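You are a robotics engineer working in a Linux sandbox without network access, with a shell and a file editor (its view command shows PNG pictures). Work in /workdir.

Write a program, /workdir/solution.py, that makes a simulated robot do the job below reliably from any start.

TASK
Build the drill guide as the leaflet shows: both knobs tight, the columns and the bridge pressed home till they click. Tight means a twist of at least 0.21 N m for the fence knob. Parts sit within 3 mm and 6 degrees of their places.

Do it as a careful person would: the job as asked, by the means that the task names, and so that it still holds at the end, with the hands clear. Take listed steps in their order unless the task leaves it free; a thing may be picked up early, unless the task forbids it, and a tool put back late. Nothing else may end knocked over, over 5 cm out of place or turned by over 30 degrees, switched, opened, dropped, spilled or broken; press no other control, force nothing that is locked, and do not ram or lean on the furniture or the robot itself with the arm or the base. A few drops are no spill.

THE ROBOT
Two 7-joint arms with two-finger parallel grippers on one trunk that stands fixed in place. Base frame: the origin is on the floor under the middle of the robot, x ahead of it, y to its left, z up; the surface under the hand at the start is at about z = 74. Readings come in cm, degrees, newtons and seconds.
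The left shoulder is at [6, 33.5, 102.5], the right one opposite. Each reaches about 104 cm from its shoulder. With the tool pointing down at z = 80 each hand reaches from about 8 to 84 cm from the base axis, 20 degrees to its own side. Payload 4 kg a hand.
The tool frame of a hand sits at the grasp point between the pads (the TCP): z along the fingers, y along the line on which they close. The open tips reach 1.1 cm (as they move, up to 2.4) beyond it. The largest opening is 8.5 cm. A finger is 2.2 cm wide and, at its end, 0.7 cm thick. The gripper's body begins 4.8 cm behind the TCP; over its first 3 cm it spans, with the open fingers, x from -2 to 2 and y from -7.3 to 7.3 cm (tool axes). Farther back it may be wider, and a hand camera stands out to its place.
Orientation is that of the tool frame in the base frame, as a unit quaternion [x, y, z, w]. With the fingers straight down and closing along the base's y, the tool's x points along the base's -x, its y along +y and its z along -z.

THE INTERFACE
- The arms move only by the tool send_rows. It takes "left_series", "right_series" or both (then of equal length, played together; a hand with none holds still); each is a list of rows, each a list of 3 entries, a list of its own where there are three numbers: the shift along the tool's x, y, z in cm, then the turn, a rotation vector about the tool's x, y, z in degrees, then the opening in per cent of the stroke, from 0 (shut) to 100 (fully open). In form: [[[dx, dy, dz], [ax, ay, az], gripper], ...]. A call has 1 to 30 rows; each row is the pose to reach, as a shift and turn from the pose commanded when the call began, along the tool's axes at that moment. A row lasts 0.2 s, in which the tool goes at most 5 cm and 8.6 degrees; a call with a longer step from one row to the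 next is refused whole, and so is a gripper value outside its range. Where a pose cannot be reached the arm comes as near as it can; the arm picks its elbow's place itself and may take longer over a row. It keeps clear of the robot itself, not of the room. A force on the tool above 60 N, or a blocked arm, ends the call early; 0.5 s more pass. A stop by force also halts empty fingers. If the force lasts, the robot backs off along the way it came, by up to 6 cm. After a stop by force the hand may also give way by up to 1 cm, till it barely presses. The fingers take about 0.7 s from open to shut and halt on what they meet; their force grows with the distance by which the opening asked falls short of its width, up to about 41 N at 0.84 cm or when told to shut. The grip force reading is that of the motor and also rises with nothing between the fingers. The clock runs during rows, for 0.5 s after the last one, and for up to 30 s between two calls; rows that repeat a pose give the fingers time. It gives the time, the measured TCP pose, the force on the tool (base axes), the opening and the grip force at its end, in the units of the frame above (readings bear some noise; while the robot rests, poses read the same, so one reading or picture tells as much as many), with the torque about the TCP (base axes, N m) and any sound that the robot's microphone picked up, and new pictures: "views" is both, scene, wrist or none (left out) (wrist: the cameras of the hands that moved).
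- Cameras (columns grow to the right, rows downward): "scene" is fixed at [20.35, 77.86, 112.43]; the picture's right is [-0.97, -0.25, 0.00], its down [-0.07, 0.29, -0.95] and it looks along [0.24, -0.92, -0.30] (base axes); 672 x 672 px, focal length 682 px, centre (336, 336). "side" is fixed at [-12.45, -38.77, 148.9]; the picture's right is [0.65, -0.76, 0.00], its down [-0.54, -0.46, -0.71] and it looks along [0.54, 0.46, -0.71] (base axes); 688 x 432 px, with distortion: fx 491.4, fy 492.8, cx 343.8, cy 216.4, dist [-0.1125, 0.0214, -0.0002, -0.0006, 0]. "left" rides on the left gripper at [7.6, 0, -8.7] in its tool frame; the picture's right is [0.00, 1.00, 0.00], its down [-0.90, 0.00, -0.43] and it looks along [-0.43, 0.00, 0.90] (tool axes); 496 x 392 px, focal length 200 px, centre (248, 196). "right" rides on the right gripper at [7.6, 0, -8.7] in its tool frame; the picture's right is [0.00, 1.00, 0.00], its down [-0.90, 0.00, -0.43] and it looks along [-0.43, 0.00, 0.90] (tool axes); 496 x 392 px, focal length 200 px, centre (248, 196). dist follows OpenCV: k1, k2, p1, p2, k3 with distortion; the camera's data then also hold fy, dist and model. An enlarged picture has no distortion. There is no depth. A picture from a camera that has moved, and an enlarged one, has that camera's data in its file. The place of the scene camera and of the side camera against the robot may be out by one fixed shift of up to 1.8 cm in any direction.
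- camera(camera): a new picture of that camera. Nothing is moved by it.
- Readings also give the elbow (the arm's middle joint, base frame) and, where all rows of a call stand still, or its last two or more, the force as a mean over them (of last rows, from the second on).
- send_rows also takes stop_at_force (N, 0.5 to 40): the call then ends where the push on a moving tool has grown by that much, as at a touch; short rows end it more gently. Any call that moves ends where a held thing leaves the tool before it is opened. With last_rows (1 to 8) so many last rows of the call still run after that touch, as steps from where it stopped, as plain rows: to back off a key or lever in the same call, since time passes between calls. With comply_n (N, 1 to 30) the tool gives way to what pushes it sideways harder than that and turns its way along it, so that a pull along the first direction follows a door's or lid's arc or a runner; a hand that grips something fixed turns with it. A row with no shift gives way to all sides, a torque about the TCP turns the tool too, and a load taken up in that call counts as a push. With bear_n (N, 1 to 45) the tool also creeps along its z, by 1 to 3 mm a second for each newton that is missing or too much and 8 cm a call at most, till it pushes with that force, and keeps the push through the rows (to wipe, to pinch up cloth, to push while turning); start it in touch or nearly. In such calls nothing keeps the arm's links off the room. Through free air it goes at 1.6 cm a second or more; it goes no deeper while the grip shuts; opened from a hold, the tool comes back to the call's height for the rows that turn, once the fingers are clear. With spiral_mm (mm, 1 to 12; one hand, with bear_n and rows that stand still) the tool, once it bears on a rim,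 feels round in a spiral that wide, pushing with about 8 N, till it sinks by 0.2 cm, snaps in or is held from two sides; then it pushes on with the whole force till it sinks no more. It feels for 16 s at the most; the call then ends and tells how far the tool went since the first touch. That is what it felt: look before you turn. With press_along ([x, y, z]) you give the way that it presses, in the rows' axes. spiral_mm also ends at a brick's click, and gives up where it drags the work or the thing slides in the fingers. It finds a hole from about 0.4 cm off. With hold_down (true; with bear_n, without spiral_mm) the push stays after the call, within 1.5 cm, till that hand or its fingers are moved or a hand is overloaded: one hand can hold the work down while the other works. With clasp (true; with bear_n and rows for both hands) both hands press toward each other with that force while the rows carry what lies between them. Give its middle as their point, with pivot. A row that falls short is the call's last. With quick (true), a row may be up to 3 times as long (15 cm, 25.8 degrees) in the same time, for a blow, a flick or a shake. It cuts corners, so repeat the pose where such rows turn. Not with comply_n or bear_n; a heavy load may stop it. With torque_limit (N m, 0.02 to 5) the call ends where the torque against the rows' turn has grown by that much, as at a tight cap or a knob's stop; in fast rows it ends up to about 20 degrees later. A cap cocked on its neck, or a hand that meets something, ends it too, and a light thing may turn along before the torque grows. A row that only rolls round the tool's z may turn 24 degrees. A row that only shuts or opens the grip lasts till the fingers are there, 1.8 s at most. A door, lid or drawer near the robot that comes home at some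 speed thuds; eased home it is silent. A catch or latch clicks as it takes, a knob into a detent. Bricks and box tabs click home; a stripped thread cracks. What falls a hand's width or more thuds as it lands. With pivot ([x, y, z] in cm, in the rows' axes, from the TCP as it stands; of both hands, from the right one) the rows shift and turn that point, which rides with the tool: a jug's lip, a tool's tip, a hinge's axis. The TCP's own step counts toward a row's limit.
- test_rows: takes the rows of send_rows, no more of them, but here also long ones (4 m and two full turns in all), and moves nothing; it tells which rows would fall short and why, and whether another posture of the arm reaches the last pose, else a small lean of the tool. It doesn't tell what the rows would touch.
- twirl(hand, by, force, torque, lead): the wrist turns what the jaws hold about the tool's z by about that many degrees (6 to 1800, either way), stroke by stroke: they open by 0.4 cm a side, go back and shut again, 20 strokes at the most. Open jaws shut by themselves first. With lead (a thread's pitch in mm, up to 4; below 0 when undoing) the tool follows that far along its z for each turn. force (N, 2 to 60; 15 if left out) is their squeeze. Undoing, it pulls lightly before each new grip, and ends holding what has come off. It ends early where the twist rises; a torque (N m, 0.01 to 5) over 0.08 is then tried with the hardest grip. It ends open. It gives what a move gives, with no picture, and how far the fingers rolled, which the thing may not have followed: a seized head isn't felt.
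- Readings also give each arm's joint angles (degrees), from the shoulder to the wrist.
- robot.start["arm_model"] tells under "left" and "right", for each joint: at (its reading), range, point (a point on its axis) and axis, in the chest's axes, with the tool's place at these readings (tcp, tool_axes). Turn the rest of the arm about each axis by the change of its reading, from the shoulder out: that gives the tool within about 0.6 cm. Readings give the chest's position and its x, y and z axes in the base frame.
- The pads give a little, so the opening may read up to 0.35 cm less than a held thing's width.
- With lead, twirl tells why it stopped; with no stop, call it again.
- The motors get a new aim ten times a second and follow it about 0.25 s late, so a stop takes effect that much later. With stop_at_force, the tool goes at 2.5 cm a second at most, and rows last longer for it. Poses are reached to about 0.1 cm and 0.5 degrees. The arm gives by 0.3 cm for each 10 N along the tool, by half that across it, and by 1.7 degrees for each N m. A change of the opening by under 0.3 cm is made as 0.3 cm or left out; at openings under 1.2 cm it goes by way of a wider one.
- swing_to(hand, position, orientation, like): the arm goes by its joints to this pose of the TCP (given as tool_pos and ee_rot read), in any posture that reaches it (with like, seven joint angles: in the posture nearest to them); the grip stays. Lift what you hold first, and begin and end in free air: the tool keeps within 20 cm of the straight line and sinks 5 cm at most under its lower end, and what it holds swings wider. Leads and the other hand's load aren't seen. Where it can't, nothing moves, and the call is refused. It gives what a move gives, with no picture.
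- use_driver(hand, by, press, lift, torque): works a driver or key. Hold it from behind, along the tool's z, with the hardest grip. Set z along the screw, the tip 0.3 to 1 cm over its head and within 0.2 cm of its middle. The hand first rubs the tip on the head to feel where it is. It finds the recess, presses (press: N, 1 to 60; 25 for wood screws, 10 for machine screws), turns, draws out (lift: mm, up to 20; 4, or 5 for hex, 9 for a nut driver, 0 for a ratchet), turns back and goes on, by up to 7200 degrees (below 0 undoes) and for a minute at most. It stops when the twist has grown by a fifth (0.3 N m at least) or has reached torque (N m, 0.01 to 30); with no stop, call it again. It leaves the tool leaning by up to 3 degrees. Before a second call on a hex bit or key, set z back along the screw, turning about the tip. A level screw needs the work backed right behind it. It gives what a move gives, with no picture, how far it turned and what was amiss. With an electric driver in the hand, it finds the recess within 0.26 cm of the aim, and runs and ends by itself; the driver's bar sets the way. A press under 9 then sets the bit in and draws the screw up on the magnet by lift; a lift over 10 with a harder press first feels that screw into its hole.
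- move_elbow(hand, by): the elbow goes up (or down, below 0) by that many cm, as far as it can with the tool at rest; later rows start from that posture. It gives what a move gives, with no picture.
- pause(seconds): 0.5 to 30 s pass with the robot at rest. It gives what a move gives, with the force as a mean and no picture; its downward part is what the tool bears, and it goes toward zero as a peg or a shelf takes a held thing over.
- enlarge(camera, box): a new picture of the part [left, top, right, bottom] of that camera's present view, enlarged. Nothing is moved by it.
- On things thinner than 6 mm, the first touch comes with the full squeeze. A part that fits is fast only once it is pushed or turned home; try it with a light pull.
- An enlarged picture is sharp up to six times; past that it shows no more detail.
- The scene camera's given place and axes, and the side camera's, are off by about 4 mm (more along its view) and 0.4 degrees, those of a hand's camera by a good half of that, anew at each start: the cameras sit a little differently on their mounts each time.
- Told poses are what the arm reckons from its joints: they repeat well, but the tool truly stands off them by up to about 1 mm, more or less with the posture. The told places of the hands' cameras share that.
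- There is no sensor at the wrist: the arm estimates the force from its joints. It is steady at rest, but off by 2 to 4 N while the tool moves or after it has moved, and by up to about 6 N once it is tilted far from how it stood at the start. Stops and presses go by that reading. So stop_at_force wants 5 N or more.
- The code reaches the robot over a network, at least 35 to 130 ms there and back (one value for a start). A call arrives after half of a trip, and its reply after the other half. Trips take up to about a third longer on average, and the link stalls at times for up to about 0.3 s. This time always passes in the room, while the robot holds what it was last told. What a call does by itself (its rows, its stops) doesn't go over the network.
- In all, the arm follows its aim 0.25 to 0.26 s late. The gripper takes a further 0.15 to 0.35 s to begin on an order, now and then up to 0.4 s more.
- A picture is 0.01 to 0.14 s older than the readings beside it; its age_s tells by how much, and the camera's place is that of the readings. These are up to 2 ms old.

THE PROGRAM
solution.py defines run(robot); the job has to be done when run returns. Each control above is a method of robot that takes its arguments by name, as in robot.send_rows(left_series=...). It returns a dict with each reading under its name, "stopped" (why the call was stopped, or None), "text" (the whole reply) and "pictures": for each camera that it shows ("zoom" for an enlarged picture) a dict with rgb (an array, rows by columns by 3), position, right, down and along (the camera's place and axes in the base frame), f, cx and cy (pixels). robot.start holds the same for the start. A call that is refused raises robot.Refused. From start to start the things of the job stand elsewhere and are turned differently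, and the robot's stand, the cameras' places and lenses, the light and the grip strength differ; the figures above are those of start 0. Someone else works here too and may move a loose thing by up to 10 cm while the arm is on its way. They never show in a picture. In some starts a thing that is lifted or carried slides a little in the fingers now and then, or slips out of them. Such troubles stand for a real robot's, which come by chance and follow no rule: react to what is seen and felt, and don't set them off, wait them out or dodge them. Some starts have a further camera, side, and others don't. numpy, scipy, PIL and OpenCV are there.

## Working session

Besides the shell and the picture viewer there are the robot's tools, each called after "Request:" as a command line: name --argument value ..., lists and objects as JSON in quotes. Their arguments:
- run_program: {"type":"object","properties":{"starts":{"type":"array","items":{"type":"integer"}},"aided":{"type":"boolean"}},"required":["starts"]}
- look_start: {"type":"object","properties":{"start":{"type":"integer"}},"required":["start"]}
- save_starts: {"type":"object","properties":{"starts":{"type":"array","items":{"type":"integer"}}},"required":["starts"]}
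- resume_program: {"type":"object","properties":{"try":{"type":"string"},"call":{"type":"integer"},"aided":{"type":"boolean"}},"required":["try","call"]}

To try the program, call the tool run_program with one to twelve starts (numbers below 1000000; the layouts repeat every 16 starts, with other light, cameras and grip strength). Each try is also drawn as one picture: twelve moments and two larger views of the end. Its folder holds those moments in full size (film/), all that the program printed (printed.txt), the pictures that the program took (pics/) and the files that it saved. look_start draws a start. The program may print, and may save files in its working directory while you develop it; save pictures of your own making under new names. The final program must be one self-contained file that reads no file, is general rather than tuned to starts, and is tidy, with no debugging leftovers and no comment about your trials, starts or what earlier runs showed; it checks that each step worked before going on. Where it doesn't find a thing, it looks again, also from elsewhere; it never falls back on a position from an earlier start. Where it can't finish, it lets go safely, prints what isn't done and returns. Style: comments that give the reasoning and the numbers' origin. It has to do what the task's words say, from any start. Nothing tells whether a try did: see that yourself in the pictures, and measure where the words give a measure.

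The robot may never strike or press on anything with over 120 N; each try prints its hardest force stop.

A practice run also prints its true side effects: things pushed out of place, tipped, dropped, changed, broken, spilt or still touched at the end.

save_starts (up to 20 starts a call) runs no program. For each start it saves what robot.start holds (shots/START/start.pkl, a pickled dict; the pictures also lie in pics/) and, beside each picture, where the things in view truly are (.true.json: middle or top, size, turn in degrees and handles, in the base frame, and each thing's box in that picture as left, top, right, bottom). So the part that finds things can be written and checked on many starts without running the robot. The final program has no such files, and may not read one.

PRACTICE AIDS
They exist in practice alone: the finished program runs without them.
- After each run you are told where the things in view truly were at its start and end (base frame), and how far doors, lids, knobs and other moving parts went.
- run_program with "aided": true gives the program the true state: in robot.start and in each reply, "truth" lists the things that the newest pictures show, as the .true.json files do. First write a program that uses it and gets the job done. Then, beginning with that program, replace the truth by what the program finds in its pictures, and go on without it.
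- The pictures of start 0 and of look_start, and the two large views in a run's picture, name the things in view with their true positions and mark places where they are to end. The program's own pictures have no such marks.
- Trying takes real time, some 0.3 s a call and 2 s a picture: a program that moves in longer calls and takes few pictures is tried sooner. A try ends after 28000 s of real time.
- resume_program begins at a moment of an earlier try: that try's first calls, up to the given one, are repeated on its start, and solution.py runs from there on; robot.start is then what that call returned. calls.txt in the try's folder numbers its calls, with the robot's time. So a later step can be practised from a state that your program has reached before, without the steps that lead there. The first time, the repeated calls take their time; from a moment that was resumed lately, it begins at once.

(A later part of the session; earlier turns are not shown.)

View /workdir/leaflet.png

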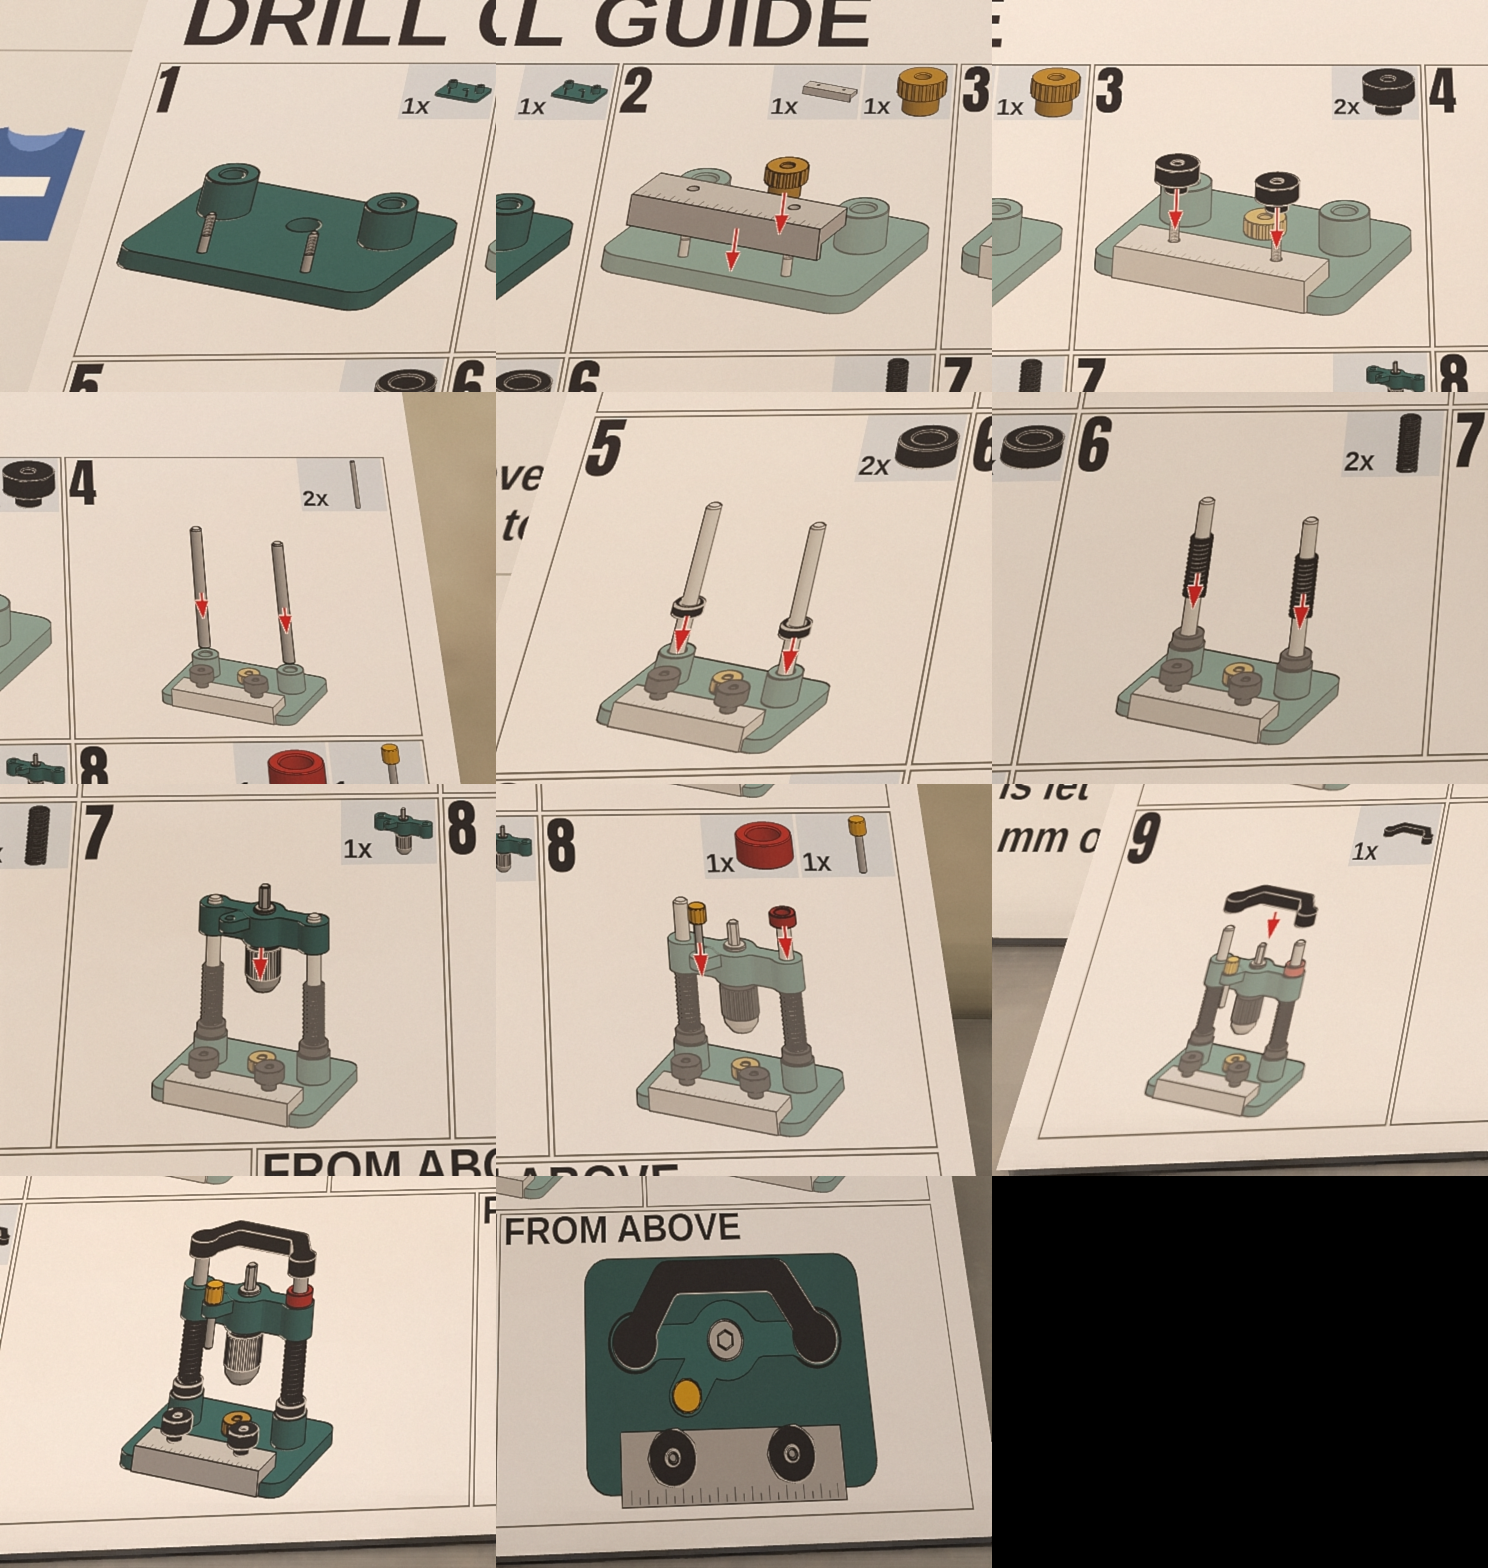

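```bash
mkdir -p /workdir/dev; cd /workdir; cat > dev/probe_lib.py <<'E'
import numpy as np, pickle
from scipy.spatial.transform import Rotation as Rot
DOWN=np.array([[-1,0,0],[0,1,0],[0,0,-1.]])
def Rz(a): return Rot.from_euler('z',a,degrees=True).as_matrix()
def Ry(a): return Rot.from_euler('y',a,degrees=True).as_matrix()
def tool(yaw=0,tilt=0): return Rz(yaw)@Ry(-tilt)@DOWN
class P:
    def __init__(s,robot):
        s.robot=robot; s.r=robot.start; s.g={'left':100,'right':100}; s.log=[]
        s.cmd={h:s.pose(h) for h in('left','right')}
        s.truth={}; s.note(robot.start)
    def note(s,r):
        for t in r.get('truth') or []:
            s.truth.setdefault(t['name'],[])
            L=s.truth[t['name']]
            L[:]=[u for u in L if np.linalg.norm(np.array(u['centre'])-t['centre'])>1.0]+[t]
    def pose(s,h):
        r=s.r; return np.array(r[h+'_tool_pos']),Rot.from_quat(r[h+'_ee_rot']).as_matrix()
    def move(s,h,p=None,R=None,g=None,v=3,w=7,hold=0,quiet=False,**k):
        p0,R0=s.cmd[h]
        p=p0 if p is None else np.array(p,float); R=R0 if R is None else R
        if g is not None: s.g[h]=g
        d=R0.T@(p-p0); a=np.degrees(Rot.from_matrix(R0.T@R).as_rotvec())
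        n=min(30-hold,int(max(np.linalg.norm(d)/v,np.linalg.norm(a)/w))+1)
        rows=[[list(d*i/n),list(a*i/n),s.g[h]] for i in range(1,n+1)]
        rows+=[rows[-1]]*hold
        s.r=s.robot.send_rows(**{h+'_series':rows},**k); s.note(s.r)
        q,Q=s.pose(h)
        s.cmd[h]=(p,R)
        if s.r['stopped'] or 'bear_n' in k: s.cmd[h]=(q,Q)
        if not quiet: s.say(h,'err %s %s'%(np.round(q-p,2),np.round(np.degrees(Rot.from_matrix(Q@R.T).as_rotvec()),1)))
        return s.r
    def say(s,h,x=''):
        r=s.r
        extra=[l for l in r['text'].split('\n') if not l.startswith(('left_','right_','clock','chest')) and 'joints allow' not in l]
        print('%.1f'%r['clock'],h[0],r[h+'_tool_pos'],'F',r[h+'_force'],'M',r[h+'_moment'],'w',r[h+'_gripper_width'],r[h+'_grip_force'],x,*extra)
    def proj(s,c,X):
        d=np.array(X)-c['position']; z=d@c['along']
        return c['cx']+c['f']*(d@c['right'])/z, c['cy']+c['f']*(d@c['down'])/z, z
    def cam(s,h):
        p,R=s.pose(h)
        return dict(position=p+R@[7.6,0,-8.7],right=R@[0,1,0],down=R@[-.902,0,-.4314],along=R@[-.4314,0,.902],f=200.2,cx=248,cy=196)
    def zoom(s,h,X,size,tag=''):
        u,v,z=s.proj(s.cam(h),X); w=max(41.5,200*size/2/z); hh=w*392/496
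        u=min(max(u,w),496-w); v=min(max(v,hh),392-hh)
        r=s.robot.enlarge(camera=h,box=[int(u-w),int(v-hh),int(u+w),int(v+hh)]); s.note(r)
        s.log.append(dict(tag=tag,hand=h,pic=r['pictures']['zoom'],pose=s.pose(h),truth=r.get('truth'),w=s.r[h+'_gripper_width']))
        return r
    def look(s,h,X,dist,yaw,tilt,size=None,tag=''):
        R=tool(yaw,tilt); c=np.array(X)-R[:,2]*dist
        s.move(h,c+R@[-7.6,0,8.7],R,hold=1)
        if size: s.zoom(h,X,size,tag)
    def save(s,name='log.pkl'): pickle.dump(s.log,open(name,'wb'))
E
cat dev/probe_lib.py - > solution.py <<'E'
def run(robot):
    s=P(robot)
    B=np.array([52.5,-3,77])
    s.move('left',[40,35,110])
    s.look('right',B,28,0,0,22,'base'); 
    s.zoom('right',[37.6,-3,77],16,'fence')
    s.look('right',B,28,90,0,22,'base')
    s.look('right',B,28,-70,0,22,'base')
    s.look('right',B,28,0,45,22,'base')
    s.zoom('right',[63.8,-15,81],18,'carr')
    s.look('right',B,28,70,45,22,'base')
    s.look('right',[37.6,-3,77],26,80,45,16,'fence')
    s.look('right',[37.6,-3,77],24,0,0,16,'fence')
    s.zoom('right',[34.7,-12.7,76.5],5,'knob')
    s.look('right',[34.7,-12.7,76.5],24,80,55,5,'knob')
    s.zoom('right',[42.9,-22.1,78.2],10,'stop')
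    s.look('right',[48.8,-23,76.5],26,0,0,17,'bridge')
    s.look('right',[63.8,-15,81],26,0,0,17,'carr')
    s.look('right',[63.8,-15,81],34,0,60,18,'carr')
    s.move('right',[45,-25,105],tool())
    s.look('left',[54.5,11.4,76.3],36,0,55,5,'bush')
    s.zoom('left',[53.5,22,78.2],9,'spring')
    s.zoom('left',[61.5,18.5,83.5],24,'col')
    s.zoom('left',[61.5,15.5,91],5,'coltop')
    s.look('left',[41.5,23,76],22,0,20,5,'ring')
    s.look('left',[57.4,17.6,76],30,0,0,5,'seat')
    s.zoom('left',[53.5,22,78.2],9,'spring')
    s.zoom('left',[61.5,18.5,85],14,'col')
    s.save()
E
```

```text
(no output)
```

Request:
run_program --starts '[13]' --aided true

```text
start 13: the program ran to its end; ended at 52 s after 39 calls; force stops 0; side effects: none; picture: runs/005_start13/film.png
truly, at the start (base frame, cm): drill bush middle [54.5, 11.4, 76.3], turned -71.0 degrees; edge fence middle [37.6, -3.0, 76.5], turned -90.0 degrees; spring seat middle [57.4, 17.6, 75.7], turned 30.0 degrees; return spring middle [53.5, 22.0, 78.2], turned -90.0 degrees; spring seat middle [63.5, -1.6, 75.7], turned 154.0 degrees; return spring middle [49.5, 15.9, 78.2], turned 175.0 degrees; guide carriage middle [63.8, -15.0, 80.6], turned -99.0 degrees; depth stop middle [42.9, -22.1, 78.2], turned -12.0 degrees; stop ring middle [41.5, 23.0, 75.8], turned 92.0 degrees; fence knob middle [34.0, -21.8, 76.2], turned 91.0 degrees; guide column middle [61.5, 22.0, 83.5], turned 90.0 degrees; fence knob middle [34.7, -12.7, 76.2], turned -114.0 degrees; guide column middle [61.5, 15.5, 83.5], turned 90.0 degrees; top bridge middle [48.8, -23.0, 76.0], turned -90.0 degrees; guide base middle [52.5, -3.0, 77.1], turned -90.0 degrees; guide parts board middle [49.0,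 -3.0, 78.0], turned -90.0 degrees
truly, at the end (base frame, cm): drill bush middle [54.5, 11.4, 76.3], turned -71.0 degrees; edge fence middle [37.6, -3.0, 76.5], turned -90.0 degrees; spring seat middle [57.4, 17.6, 75.7], turned 30.0 degrees; return spring middle [53.5, 22.0, 78.2], turned -90.0 degrees; spring seat middle [63.5, -1.6, 75.7], turned 154.0 degrees; return spring middle [49.5, 15.9, 78.2], turned 175.0 degrees; guide carriage middle [63.8, -15.0, 80.6], turned -99.0 degrees; depth stop middle [42.9, -22.1, 78.2], turned -12.0 degrees; stop ring middle [41.5, 23.0, 75.8], turned 92.0 degrees; fence knob middle [34.0, -21.8, 76.2], turned 91.0 degrees; guide column middle [61.5, 22.0, 83.5], turned 90.0 degrees; fence knob middle [34.7, -12.7, 76.2], turned -114.0 degrees; guide column middle [61.5, 15.5, 83.5], turned 90.0 degrees; top bridge middle [48.8, -23.0, 76.0], turned -90.0 degrees; blue work t-shirt middle [54.9, 40.7, 79.0], its own corners (two of the hem, then the upper outer ends) [[50.6, 30.8, 74.6], [52.4, 34.0, 74.5], [58.9, 31.0, 77.4], [57.4, 31.0, 74.8]], the middle of its top edge [57.0, 46.6, 82.2], 12% lying open; guide base middle [52.5, -3.0, 77.1], turned -90.0 degrees
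2.4 l [39.98, 34.97, 110.0] F [-1.2, -0.8, 0.1] M [0.31, -0.38, -0.01] w 8.53 0.0 err [-0.02 -0.03  0.  ] [-0.1  0.   0. ]
4.4 r [60.12, -3.05, 96.22] F [1.6, -1.1, -1.0] M [0.32, 0.21, 0.09] w 8.53 0.2 err [ 0.02 -0.05 -0.08] [0.1 0.1 0.2]
8.0 r [54.33, 2.66, 96.2] F [2.9, -0.6, -0.6] M [0.23, 0.29, 0.01] w 8.53 0.2 err [ 1.83 -1.94 -0.1 ] [ -0.1   0.1 -22.4] right hand out of reach, approached as far as the arm can: row 11 (row 11: joint 6, 7 at its end (1 is at the shoulder); short by 1.0 cm and 8.0 degrees)
13.5 r [51.16, -11.95, 96.21] F [3.1, 1.7, -0.3] M [-0.18, 0.4, -0.11] w 8.53 0.0 err [-3.94 -1.81 -0.09] [ -0.1  -0.2 -22.3]
16.9 r [43.78, -1.12, 95.97] F [1.4, 0.5, -0.2] M [0.13, 0.04, 0.02] w 8.53 0.0 err [-0.45  1.88 -0.05] [ -0.2   0.1 -22.2]
20.4 r [45.89, -10.45, 95.98] F [1.7, -0.3, 0.6] M [-0.09, 0.22, 0.15] w 8.53 0.1 err [-3.78  0.32 -0.04] [ -0.1  -0.2 -22.3]
22.3 r [33.96, -4.5, 94.56] F [3.1, -1.8, 0.6] M [0.06, 0.32, 0.33] w 8.53 0.0 err [-2.45  5.25 -0.05] [  0.   -0.1 -22.5]
25.9 r [44.7, -1.53, 92.19] F [2.2, -1.7, -0.3] M [0.16, 0.16, -0.06] w 8.53 0.1 err [-0.5   1.47 -0.11] [  0.1   0.1 -22.4]
28.6 r [33.59, -8.92, 91.83] F [2.0, 0.5, -1.3] M [0.1, 0.22, 0.05] w 8.53 0.0 err [ 0.31 11.83  0.33] [-11.1  19.9 -49.9] right hand out of reach, approached as far as the arm can: row 9 (row 9: joint 4 at its end (1 is at the shoulder); short by 0.5 cm and 2.0 degrees)
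32.6 r [46.67, -28.08, 89.48] F [1.6, -0.6, 0.0] M [0.3, 0.03, -0.1] w 8.53 0.0 err [-9.73 -5.08 -4.32] [-11.2  20.1 -49.4]
34.7 r [63.01, -34.48, 87.91] F [1.3, 0.1, 0.8] M [0.11, 0.05, -0.13] w 8.53 0.0 err [ -8.39 -19.48 -10.39] [-11.2  20.1 -49.8]
37.5 r [48.4, -14.59, 95.46] F [0.6, 0.1, -0.7] M [-0.01, -0.24, -0.21] w 8.53 0.2 err [ 2.71  0.41 -4.77] [-11.2  20.  -49.5]
40.2 r [42.71, -20.3, 103.06] F [0.5, -1.6, -0.8] M [0.48, 0.11, -0.05] w 8.53 0.1 err [-2.29  4.7  -1.94] [-10.9  20.  -49.6]
44.9 l [36.52, 11.38, 98.2] F [1.2, 0.2, 2.8] M [0.2, 0.32, -0.07] w 8.53 0.1 err [ 0.02 -0.02  0.02] [-0.   0.2 -0.2]
48.8 l [44.08, 23.04, 91.08] F [-1.7, 0.2, 1.9] M [0.12, -0.32, 0.13] w 8.53 0.1 err [-0.01  0.04 -0.02] [-0.  -0.2  0.2]
51.3 l [64.97, 17.55, 97.27] F [0.0, 0.6, 0.9] M [0.15, -0.21, 0.11] w 8.53 0.0 err [-0.03 -0.05 -0.03] [-0.1  0.1  0.1]
```

```bash
cd /workdir; cat > dev/mont.py <<'E'
import sys,glob
from PIL import Image,ImageDraw
def mont(fs,out,cols=4,size=(496,392)):
    n=len(fs); W=Image.new('RGB',(size[0]*cols,size[1]*((n+cols-1)//cols)))
    for i,f in enumerate(fs):
        im=Image.open(f).convert('RGB').resize(size) ; ImageDraw.Draw(im).text((3,3),f.split('/')[-1],fill=(255,0,255))
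        W.paste(im,((i%cols)*size[0],(i//cols)*size[1]))
    W.save(out)
if __name__=='__main__':
    mont(sys.argv[3:],sys.argv[1],int(sys.argv[2]))
E
ls runs/005_start13; fs=($(ls runs/005_start13/pics/*zoom.png)); python3 dev/mont.py m1.png 4 ${fs[@]:0:12}; python3 dev/mont.py m2.png 4 ${fs[@]:12}
```

```text
calls.txt
film
film.png
log.pkl
pics
printed.txt
solution.py
```

View /workdir/m1.png

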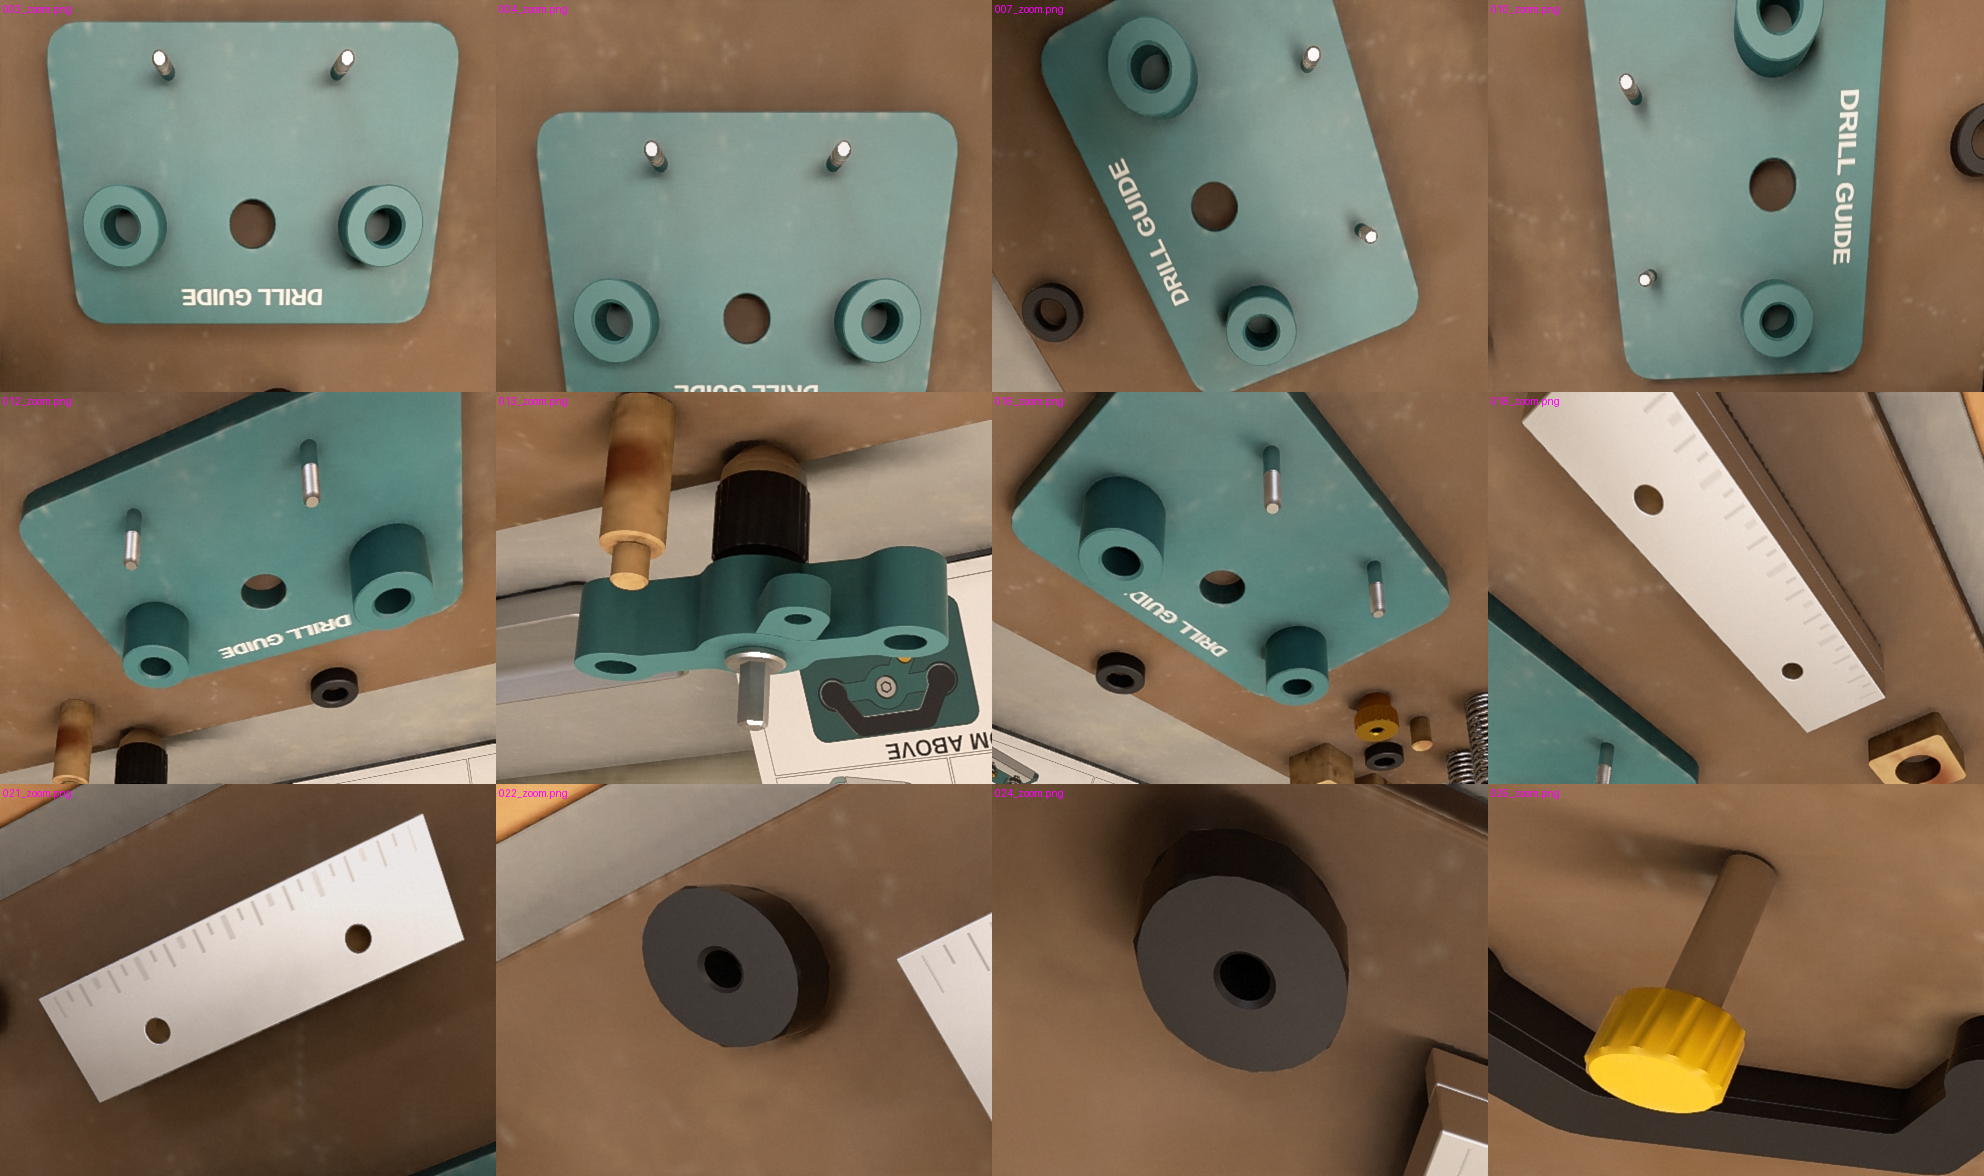

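View /workdir/m2.png

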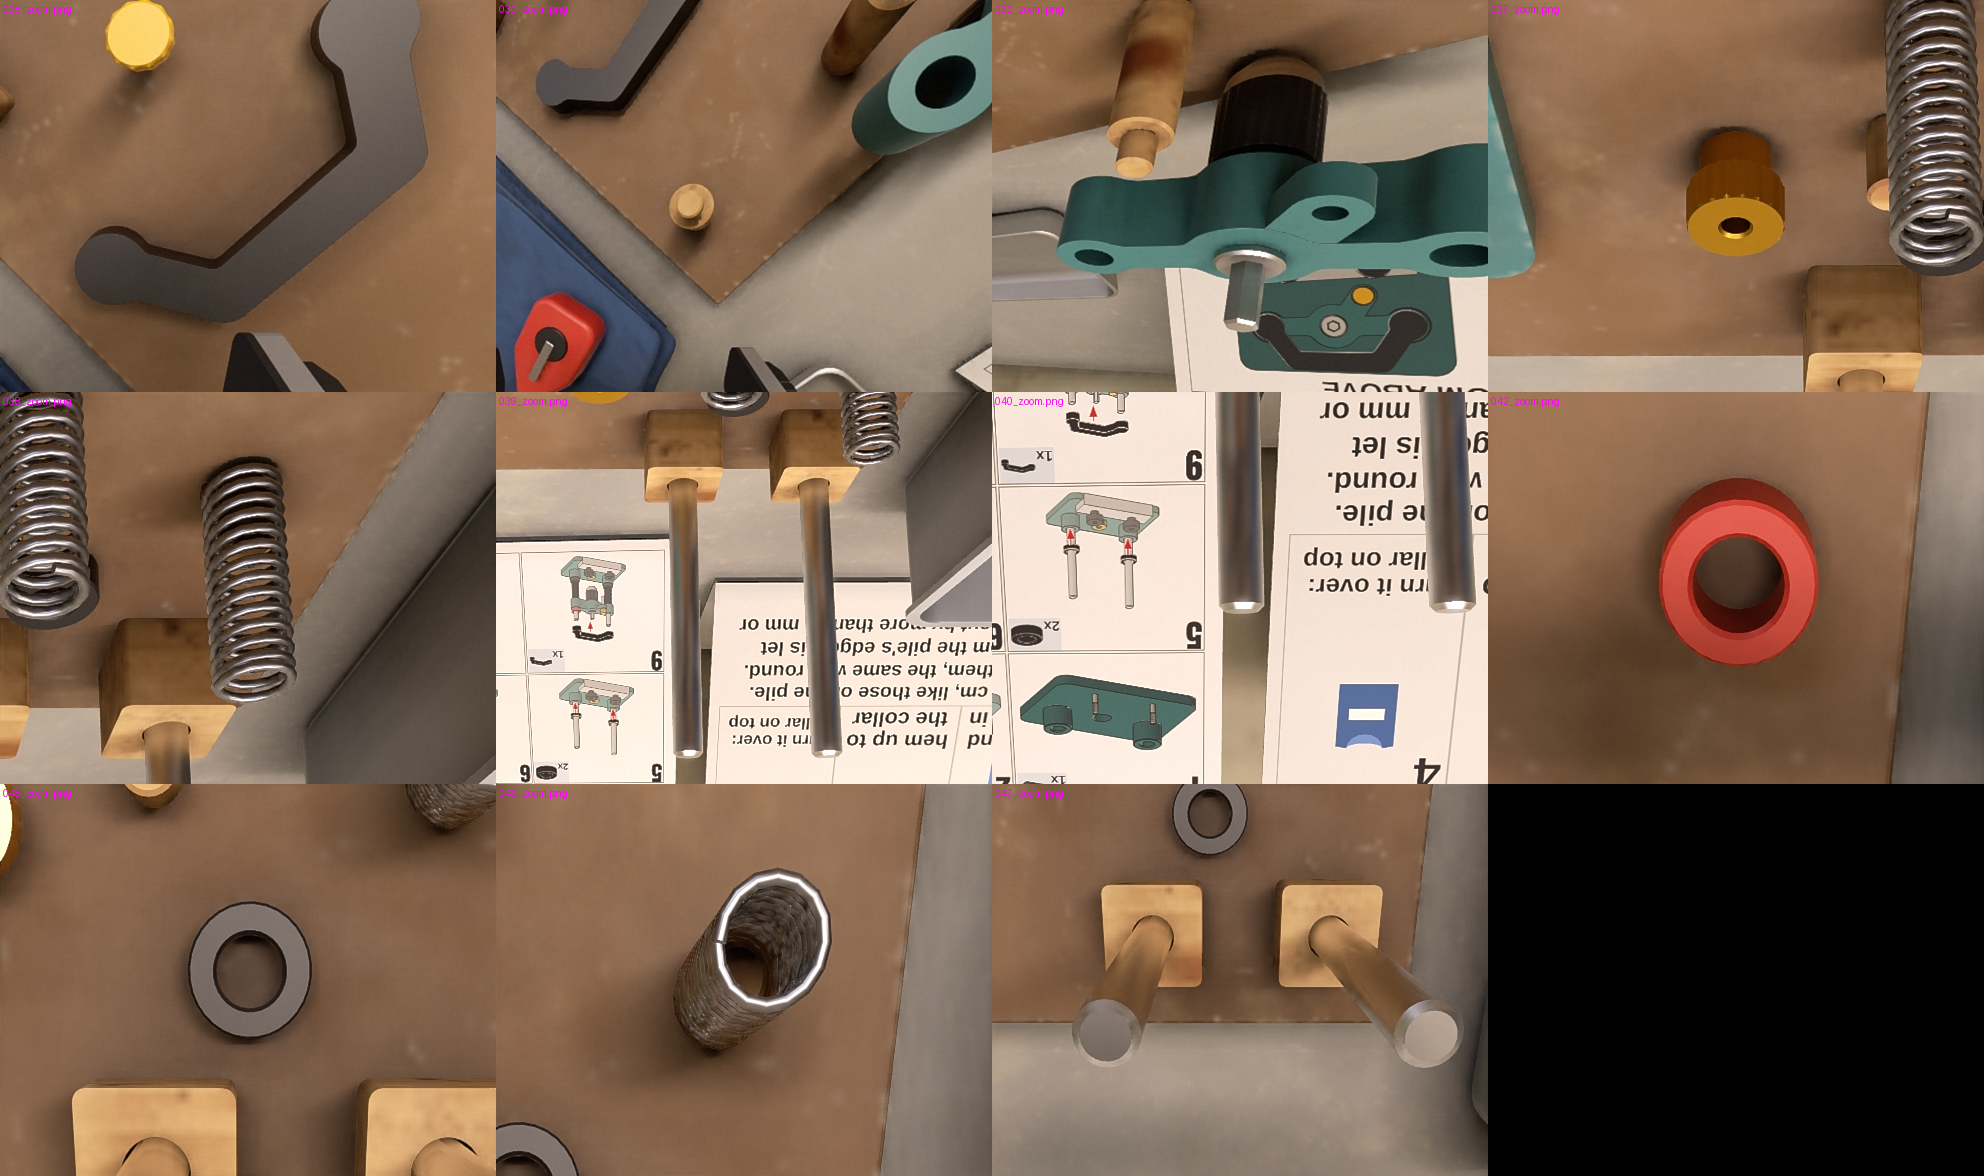

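```bash
cd /workdir
cat > dev/meas.py <<'E'
import pickle,numpy as np,cv2
def load(run): return pickle.load(open(f'/workdir/runs/{run}/log.pkl','rb'))
def ray(c,u,v):
    d=c['along']+c['right']*(u-c['cx'])/c['f']+c['down']*(v-c['cy'])/c['f']; return c['position'],d/np.linalg.norm(d)
def onz(c,u,v,z):
    o,d=ray(c,u,v); return o+d*(z-o[2])/d[2]
def tri(obs):
    A=np.zeros((3,3));b=np.zeros(3)
    for c,u,v in obs:
        o,d=ray(c,u,v);M=np.eye(3)-np.outer(d,d);A+=M;b+=M@o
    return np.linalg.solve(A,b)
def proj(c,X):
    d=np.asarray(X,float)-c['position']; z=d@c['along']
    return np.stack([c['cx']+c['f']*(d@c['right'])/z, c['cy']+c['f']*(d@c['down'])/z],-1)
def plane(c,O,ex,ey,w,h,s=40,grid=True):
    "picture on the plane through O, w x h cm, s px/cm; ex to the right, ey up"
    O,ex,ey=map(lambda a:np.array(a,float),(O,ex,ey))
    a,b=np.meshgrid((np.arange(int(w*s))-int(w*s)/2)/s,-(np.arange(int(h*s))-int(h*s)/2)/s)
    uv=proj(c,O+a[...,None]*ex+b[...,None]*ey).astype(np.float32)-0.5
    im=cv2.remap(c['rgb'],uv[...,0],uv[...,1],cv2.INTER_CUBIC)
    im=(255*(im/255.)**.7).astype(np.uint8)
    if grid:
        g=im.copy()
        for i in range(-int(w/2),int(w/2)+1):
            x=int(i*s+int(w*s)/2); cv2.line(g,(x,0),(x,im.shape[0]),(0,255,255) if i else (255,0,255),1); cv2.putText(im,str(i),(x+2,12),0,.4,(255,0,0),1);cv2.putText(g,str(i),(x+2,12),0,.4,(255,0,0),1)
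        for i in range(-int(h/2),int(h/2)+1):
            y=int(-i*s+int(h*s)/2); cv2.line(g,(0,y),(im.shape[1],y),(0,255,255) if i else (255,0,255),1); cv2.putText(im,str(i),(2,y-2),0,.4,(255,0,0),1);cv2.putText(g,str(i),(2,y-2),0,.4,(255,0,0),1)
        im=cv2.addWeighted(im,.6,g,.4,0)
    return im
def save(name,ims,cols=2):
    H=max(i.shape[0] for i in ims);W=max(i.shape[1] for i in ims)
    out=np.zeros((H*((len(ims)+cols-1)//cols),W*cols,3),np.uint8)
    for k,i in enumerate(ims): out[(k//cols)*H:(k//cols)*H+i.shape[0],(k%cols)*W:(k%cols)*W+i.shape[1]]=i
    cv2.imwrite(name,out[...,::-1])
E
cd dev; python3 - <<'E'
from meas import *
L=load('005_start13'); C=[l['pic'] for l in L]
def T(*o): return np.round(tri([(C[i],u,v) for i,u,v in o])-[52.5,-3,75.2],2)
print('hole',T((0,252,223),(2,222,206),(3,284,184),(4,263,199),(6,229,195)))
print('bossR',T((0,120,226),(2,157,66),(3,290,14),(4,156,274),(6,129,171)))
print('bossL',T((0,386,226),(2,270,331),(3,289,321),(4,392,209),(6,305,294)))
print('studR',T((0,159,58),(2,321,54),(3,138,81),(4,131,173),(6,280,116)))
print('studL',T((0,347,58),(2,378,236),(3,156,279),(4,311,109),(6,386,221)))
print('fence holes',T((7,160,107),(8,157,247)),T((7,304,279),(8,358,154)),'corners',T((7,34,30),(8,100,319)),T((7,319,340),(8,464,156)),T((7,396,305),(8,423,30)))
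E
```

```text
hole [1.34 0.15 0.77]
bossR [ 0.49 -3.17  6.41]
bossL [0.25 2.7  6.67]
studR [-4.6  -1.95  4.72]
studL [-4.71  1.91  4.79]
fence holes [-14.61  -3.57   1.89] [-14.63   3.69   1.85] corners [-13.28  -6.59   1.9 ] [-13.32   6.77   1.8 ] [-16.95   6.75   1.81]
```

```bash
cd /workdir/dev; python3 - <<'E'
from meas import *
L=load('005_start13'); C=[l['pic'] for l in L]
def T(*o): return np.round(tri([(C[i],u,v) for i,u,v in o])-[52.5,-3,75.2],2)
print('hole',T((0,252,223),(2,222,206),(3,284,184),(4,263,199),(6,229,195)))
print('bossR',T((0,120,226),(2,157,66),(3,289,321),(4,156,274),(6,129,171)))
print('bossL',T((0,386,226),(2,270,331),(3,290,14),(4,392,209),(6,305,294)))
print('studR',T((0,159,58),(2,321,54),(3,156,279),(4,131,173),(6,280,116)))
print('studL',T((0,347,58),(2,378,236),(3,138,81),(4,311,109),(6,386,221)))
X=[0,-1,0];Y=[1,0,0]
ims=[plane(C[0],[52.5,-3,76.2],X,Y,19,14),plane(C[0],[52.5,-3,79],X,Y,19,14),plane(C[8],[37.6,-3,77.1],X,Y,19,14),plane(C[12],[48.8,-23,76.8],X,Y,19,14)]
save('../m1.png',ims)
E
```

```text
hole [1.34 0.15 0.77]
bossR [ 1.36 -5.46  3.4 ]
bossL [1.3  5.73 3.35]
studR [-4.55 -3.44  3.47]
studL [-4.58  3.69  3.44]
```

View /workdir/m1.png

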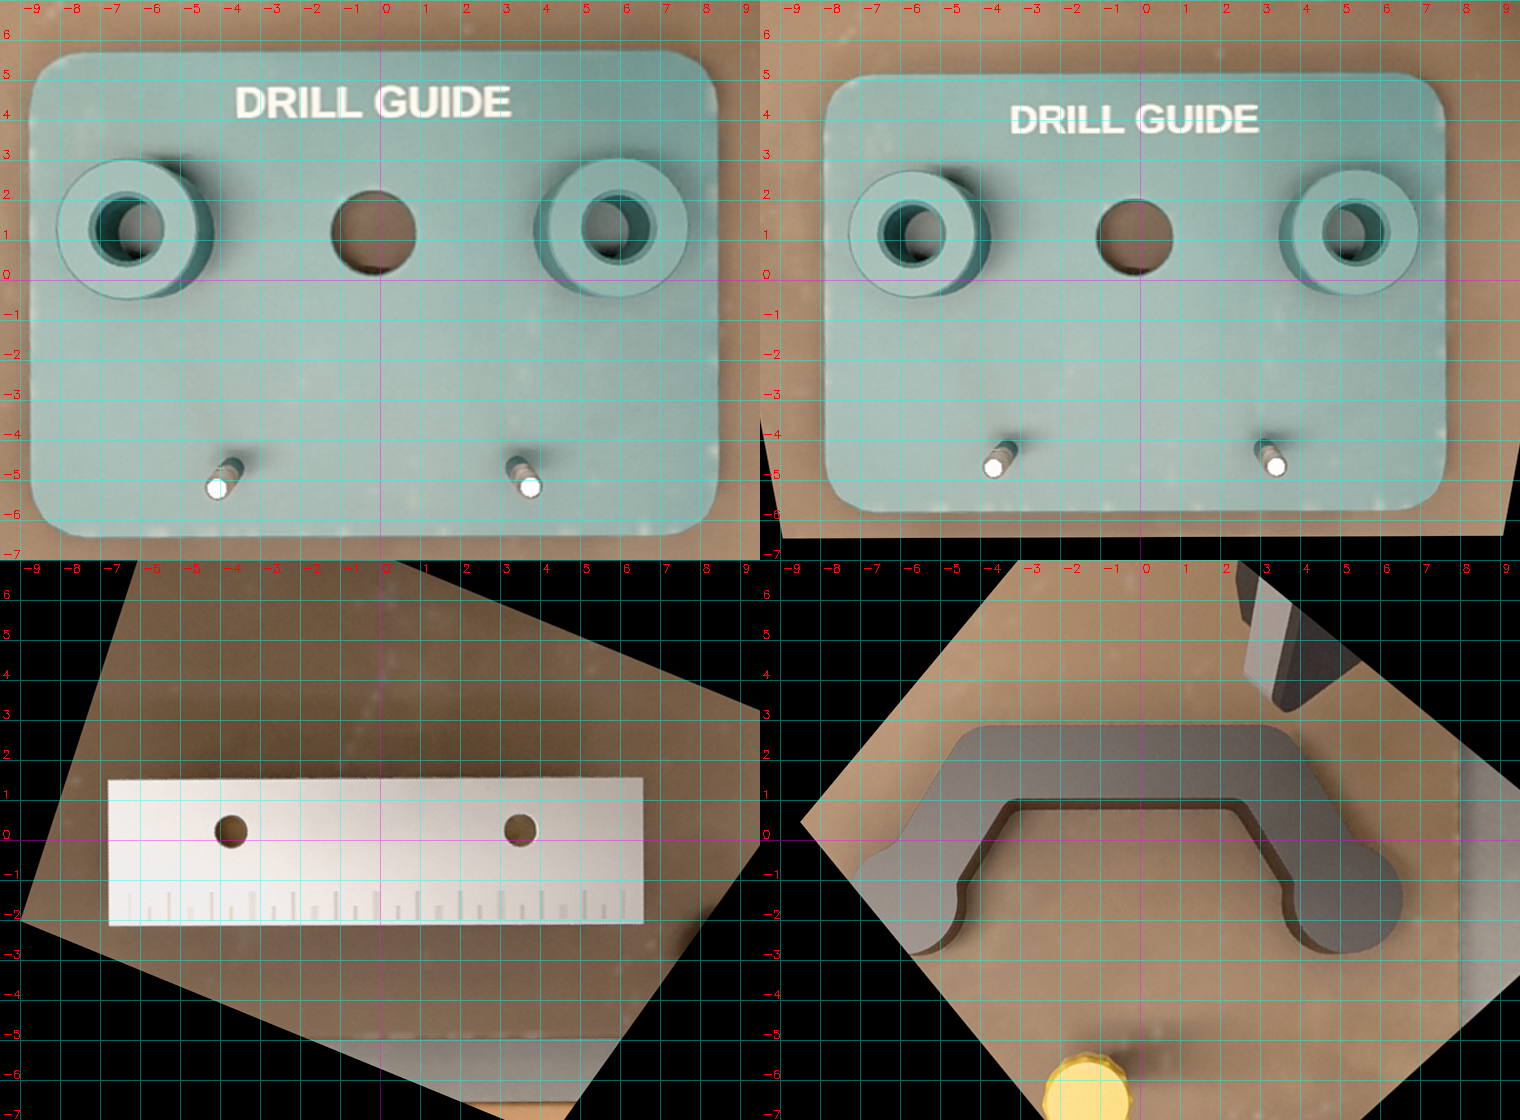

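```bash
cd /workdir; python3 - <<'E'
s=open('dev/probe_lib.py').read()
s=s.replace("    def say(s,h,x=''):","""    def swing(s,h,p,R,**k):
        try:
            s.r=s.robot.swing_to(hand=h,position=[float(v) for v in p],orientation=[float(v) for v in Rot.from_matrix(R).as_quat()],**k)
            s.cmd[h]=(np.array(p,float),R); q,Q=s.pose(h)
            s.say(h,'swing err %s %s'%(np.round(q-p,2),np.round(np.degrees(Rot.from_matrix(Q@R.T).as_rotvec()),1))); print('   ',s.r[h+'_joint angles']); return True
        except s.robot.Refused as e: print('REFUSED',e); return False
    def shot(s,h,tag=''):
        r=s.robot.camera(camera=h); s.note(r)
        s.log.append(dict(tag=tag,hand=h,pic=r['pictures'][h],poses={k:s.pose(k) for k in('left','right')},truth=r.get('truth'),w={k:s.r[k+'_gripper_width'] for k in('left','right')}))
    def say(s,h,x=''):""")
s=s.replace("if s.r['stopped'] or 'bear_n' in k:","if s.r['stopped'] or 'bear_n' in k or 'out of reach' in s.r['text']:")
s=s.replace("pose=s.pose(h),truth=r.get('truth'),w=s.r[h+'_gripper_width']","poses={k:s.pose(k) for k in('left','right')},truth=r.get('truth'),w={k:s.r[k+'_gripper_width'] for k in('left','right')}")
s=s.replace("print('%.1f'%r['clock'],h[0],","print('%.1f'%r['clock'],h[0],[int(a) for a in r[h+'_joint angles']],")
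open('dev/probe_lib.py','w').write(s)
E
cat dev/probe_lib.py - > solution.py <<'E'
import time
def run(robot):
    s=P(robot); t0=time.time()
    B=np.array([52.5,-3,77])
    s.move('left',[42,42,112],tool(90))
    for yaw,tilt in [(0,0),(-90,0),(-180,0),(-270,0),(-180,30),(-180,-30),(-90,35),(-90,-30)]:
        s.look('right',B,32,yaw,tilt,23,'cal')
    s.move('right',[50,-23,110],tool(-180))
    s.look('right',[63.8,-15,81],32,-180,0,17,'carr')
    s.look('right',[48.8,-23,76.8],30,-180,0,17,'bridge')
    s.look('right',[42,-18,76],38,-180,0); s.shot('right','over')
    s.move('right',[45,-35,110],tool(-180))
    for yaw,tilt in [(90,0),(180,0),(270,0),(180,30),(180,-30)]:
        s.look('left',B,34,yaw,tilt,23,'cal')
    s.move('left',[50,25,112],tool(180)); s.shot('left','over')
    s.move('left',[50,15,108],tool(180))
    # right camera looks level at the left hand
    R=np.array([[0,0,1.],[1,0,0],[0,1,0]]).T
    R=Rot.from_euler('x',-25.5,degrees=True).as_matrix().T@R
    if s.swing('right',[50,-13,112],R,like=[0,30,0,90,0,0,0]):
        for g in (100,60,35,0):
            s.move('left',g=g,hold=4); s.zoom('right',[50,15,116],36,'gripside')
        s.move('left',R=tool(90),g=100,hold=4)
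        for g in (100,60,35,0):
            s.move('left',g=g,hold=4); s.zoom('right',[50,15,113],24,'gripfront')
        s.shot('right','grip')
        s.move('left',R=tool(270)@Rz(1),g=100,hold=4)
        s.zoom('right',[50,15,116],36,'gripback')
    s.save(); print(time.time()-t0)
E
```

```text
(no output)
```

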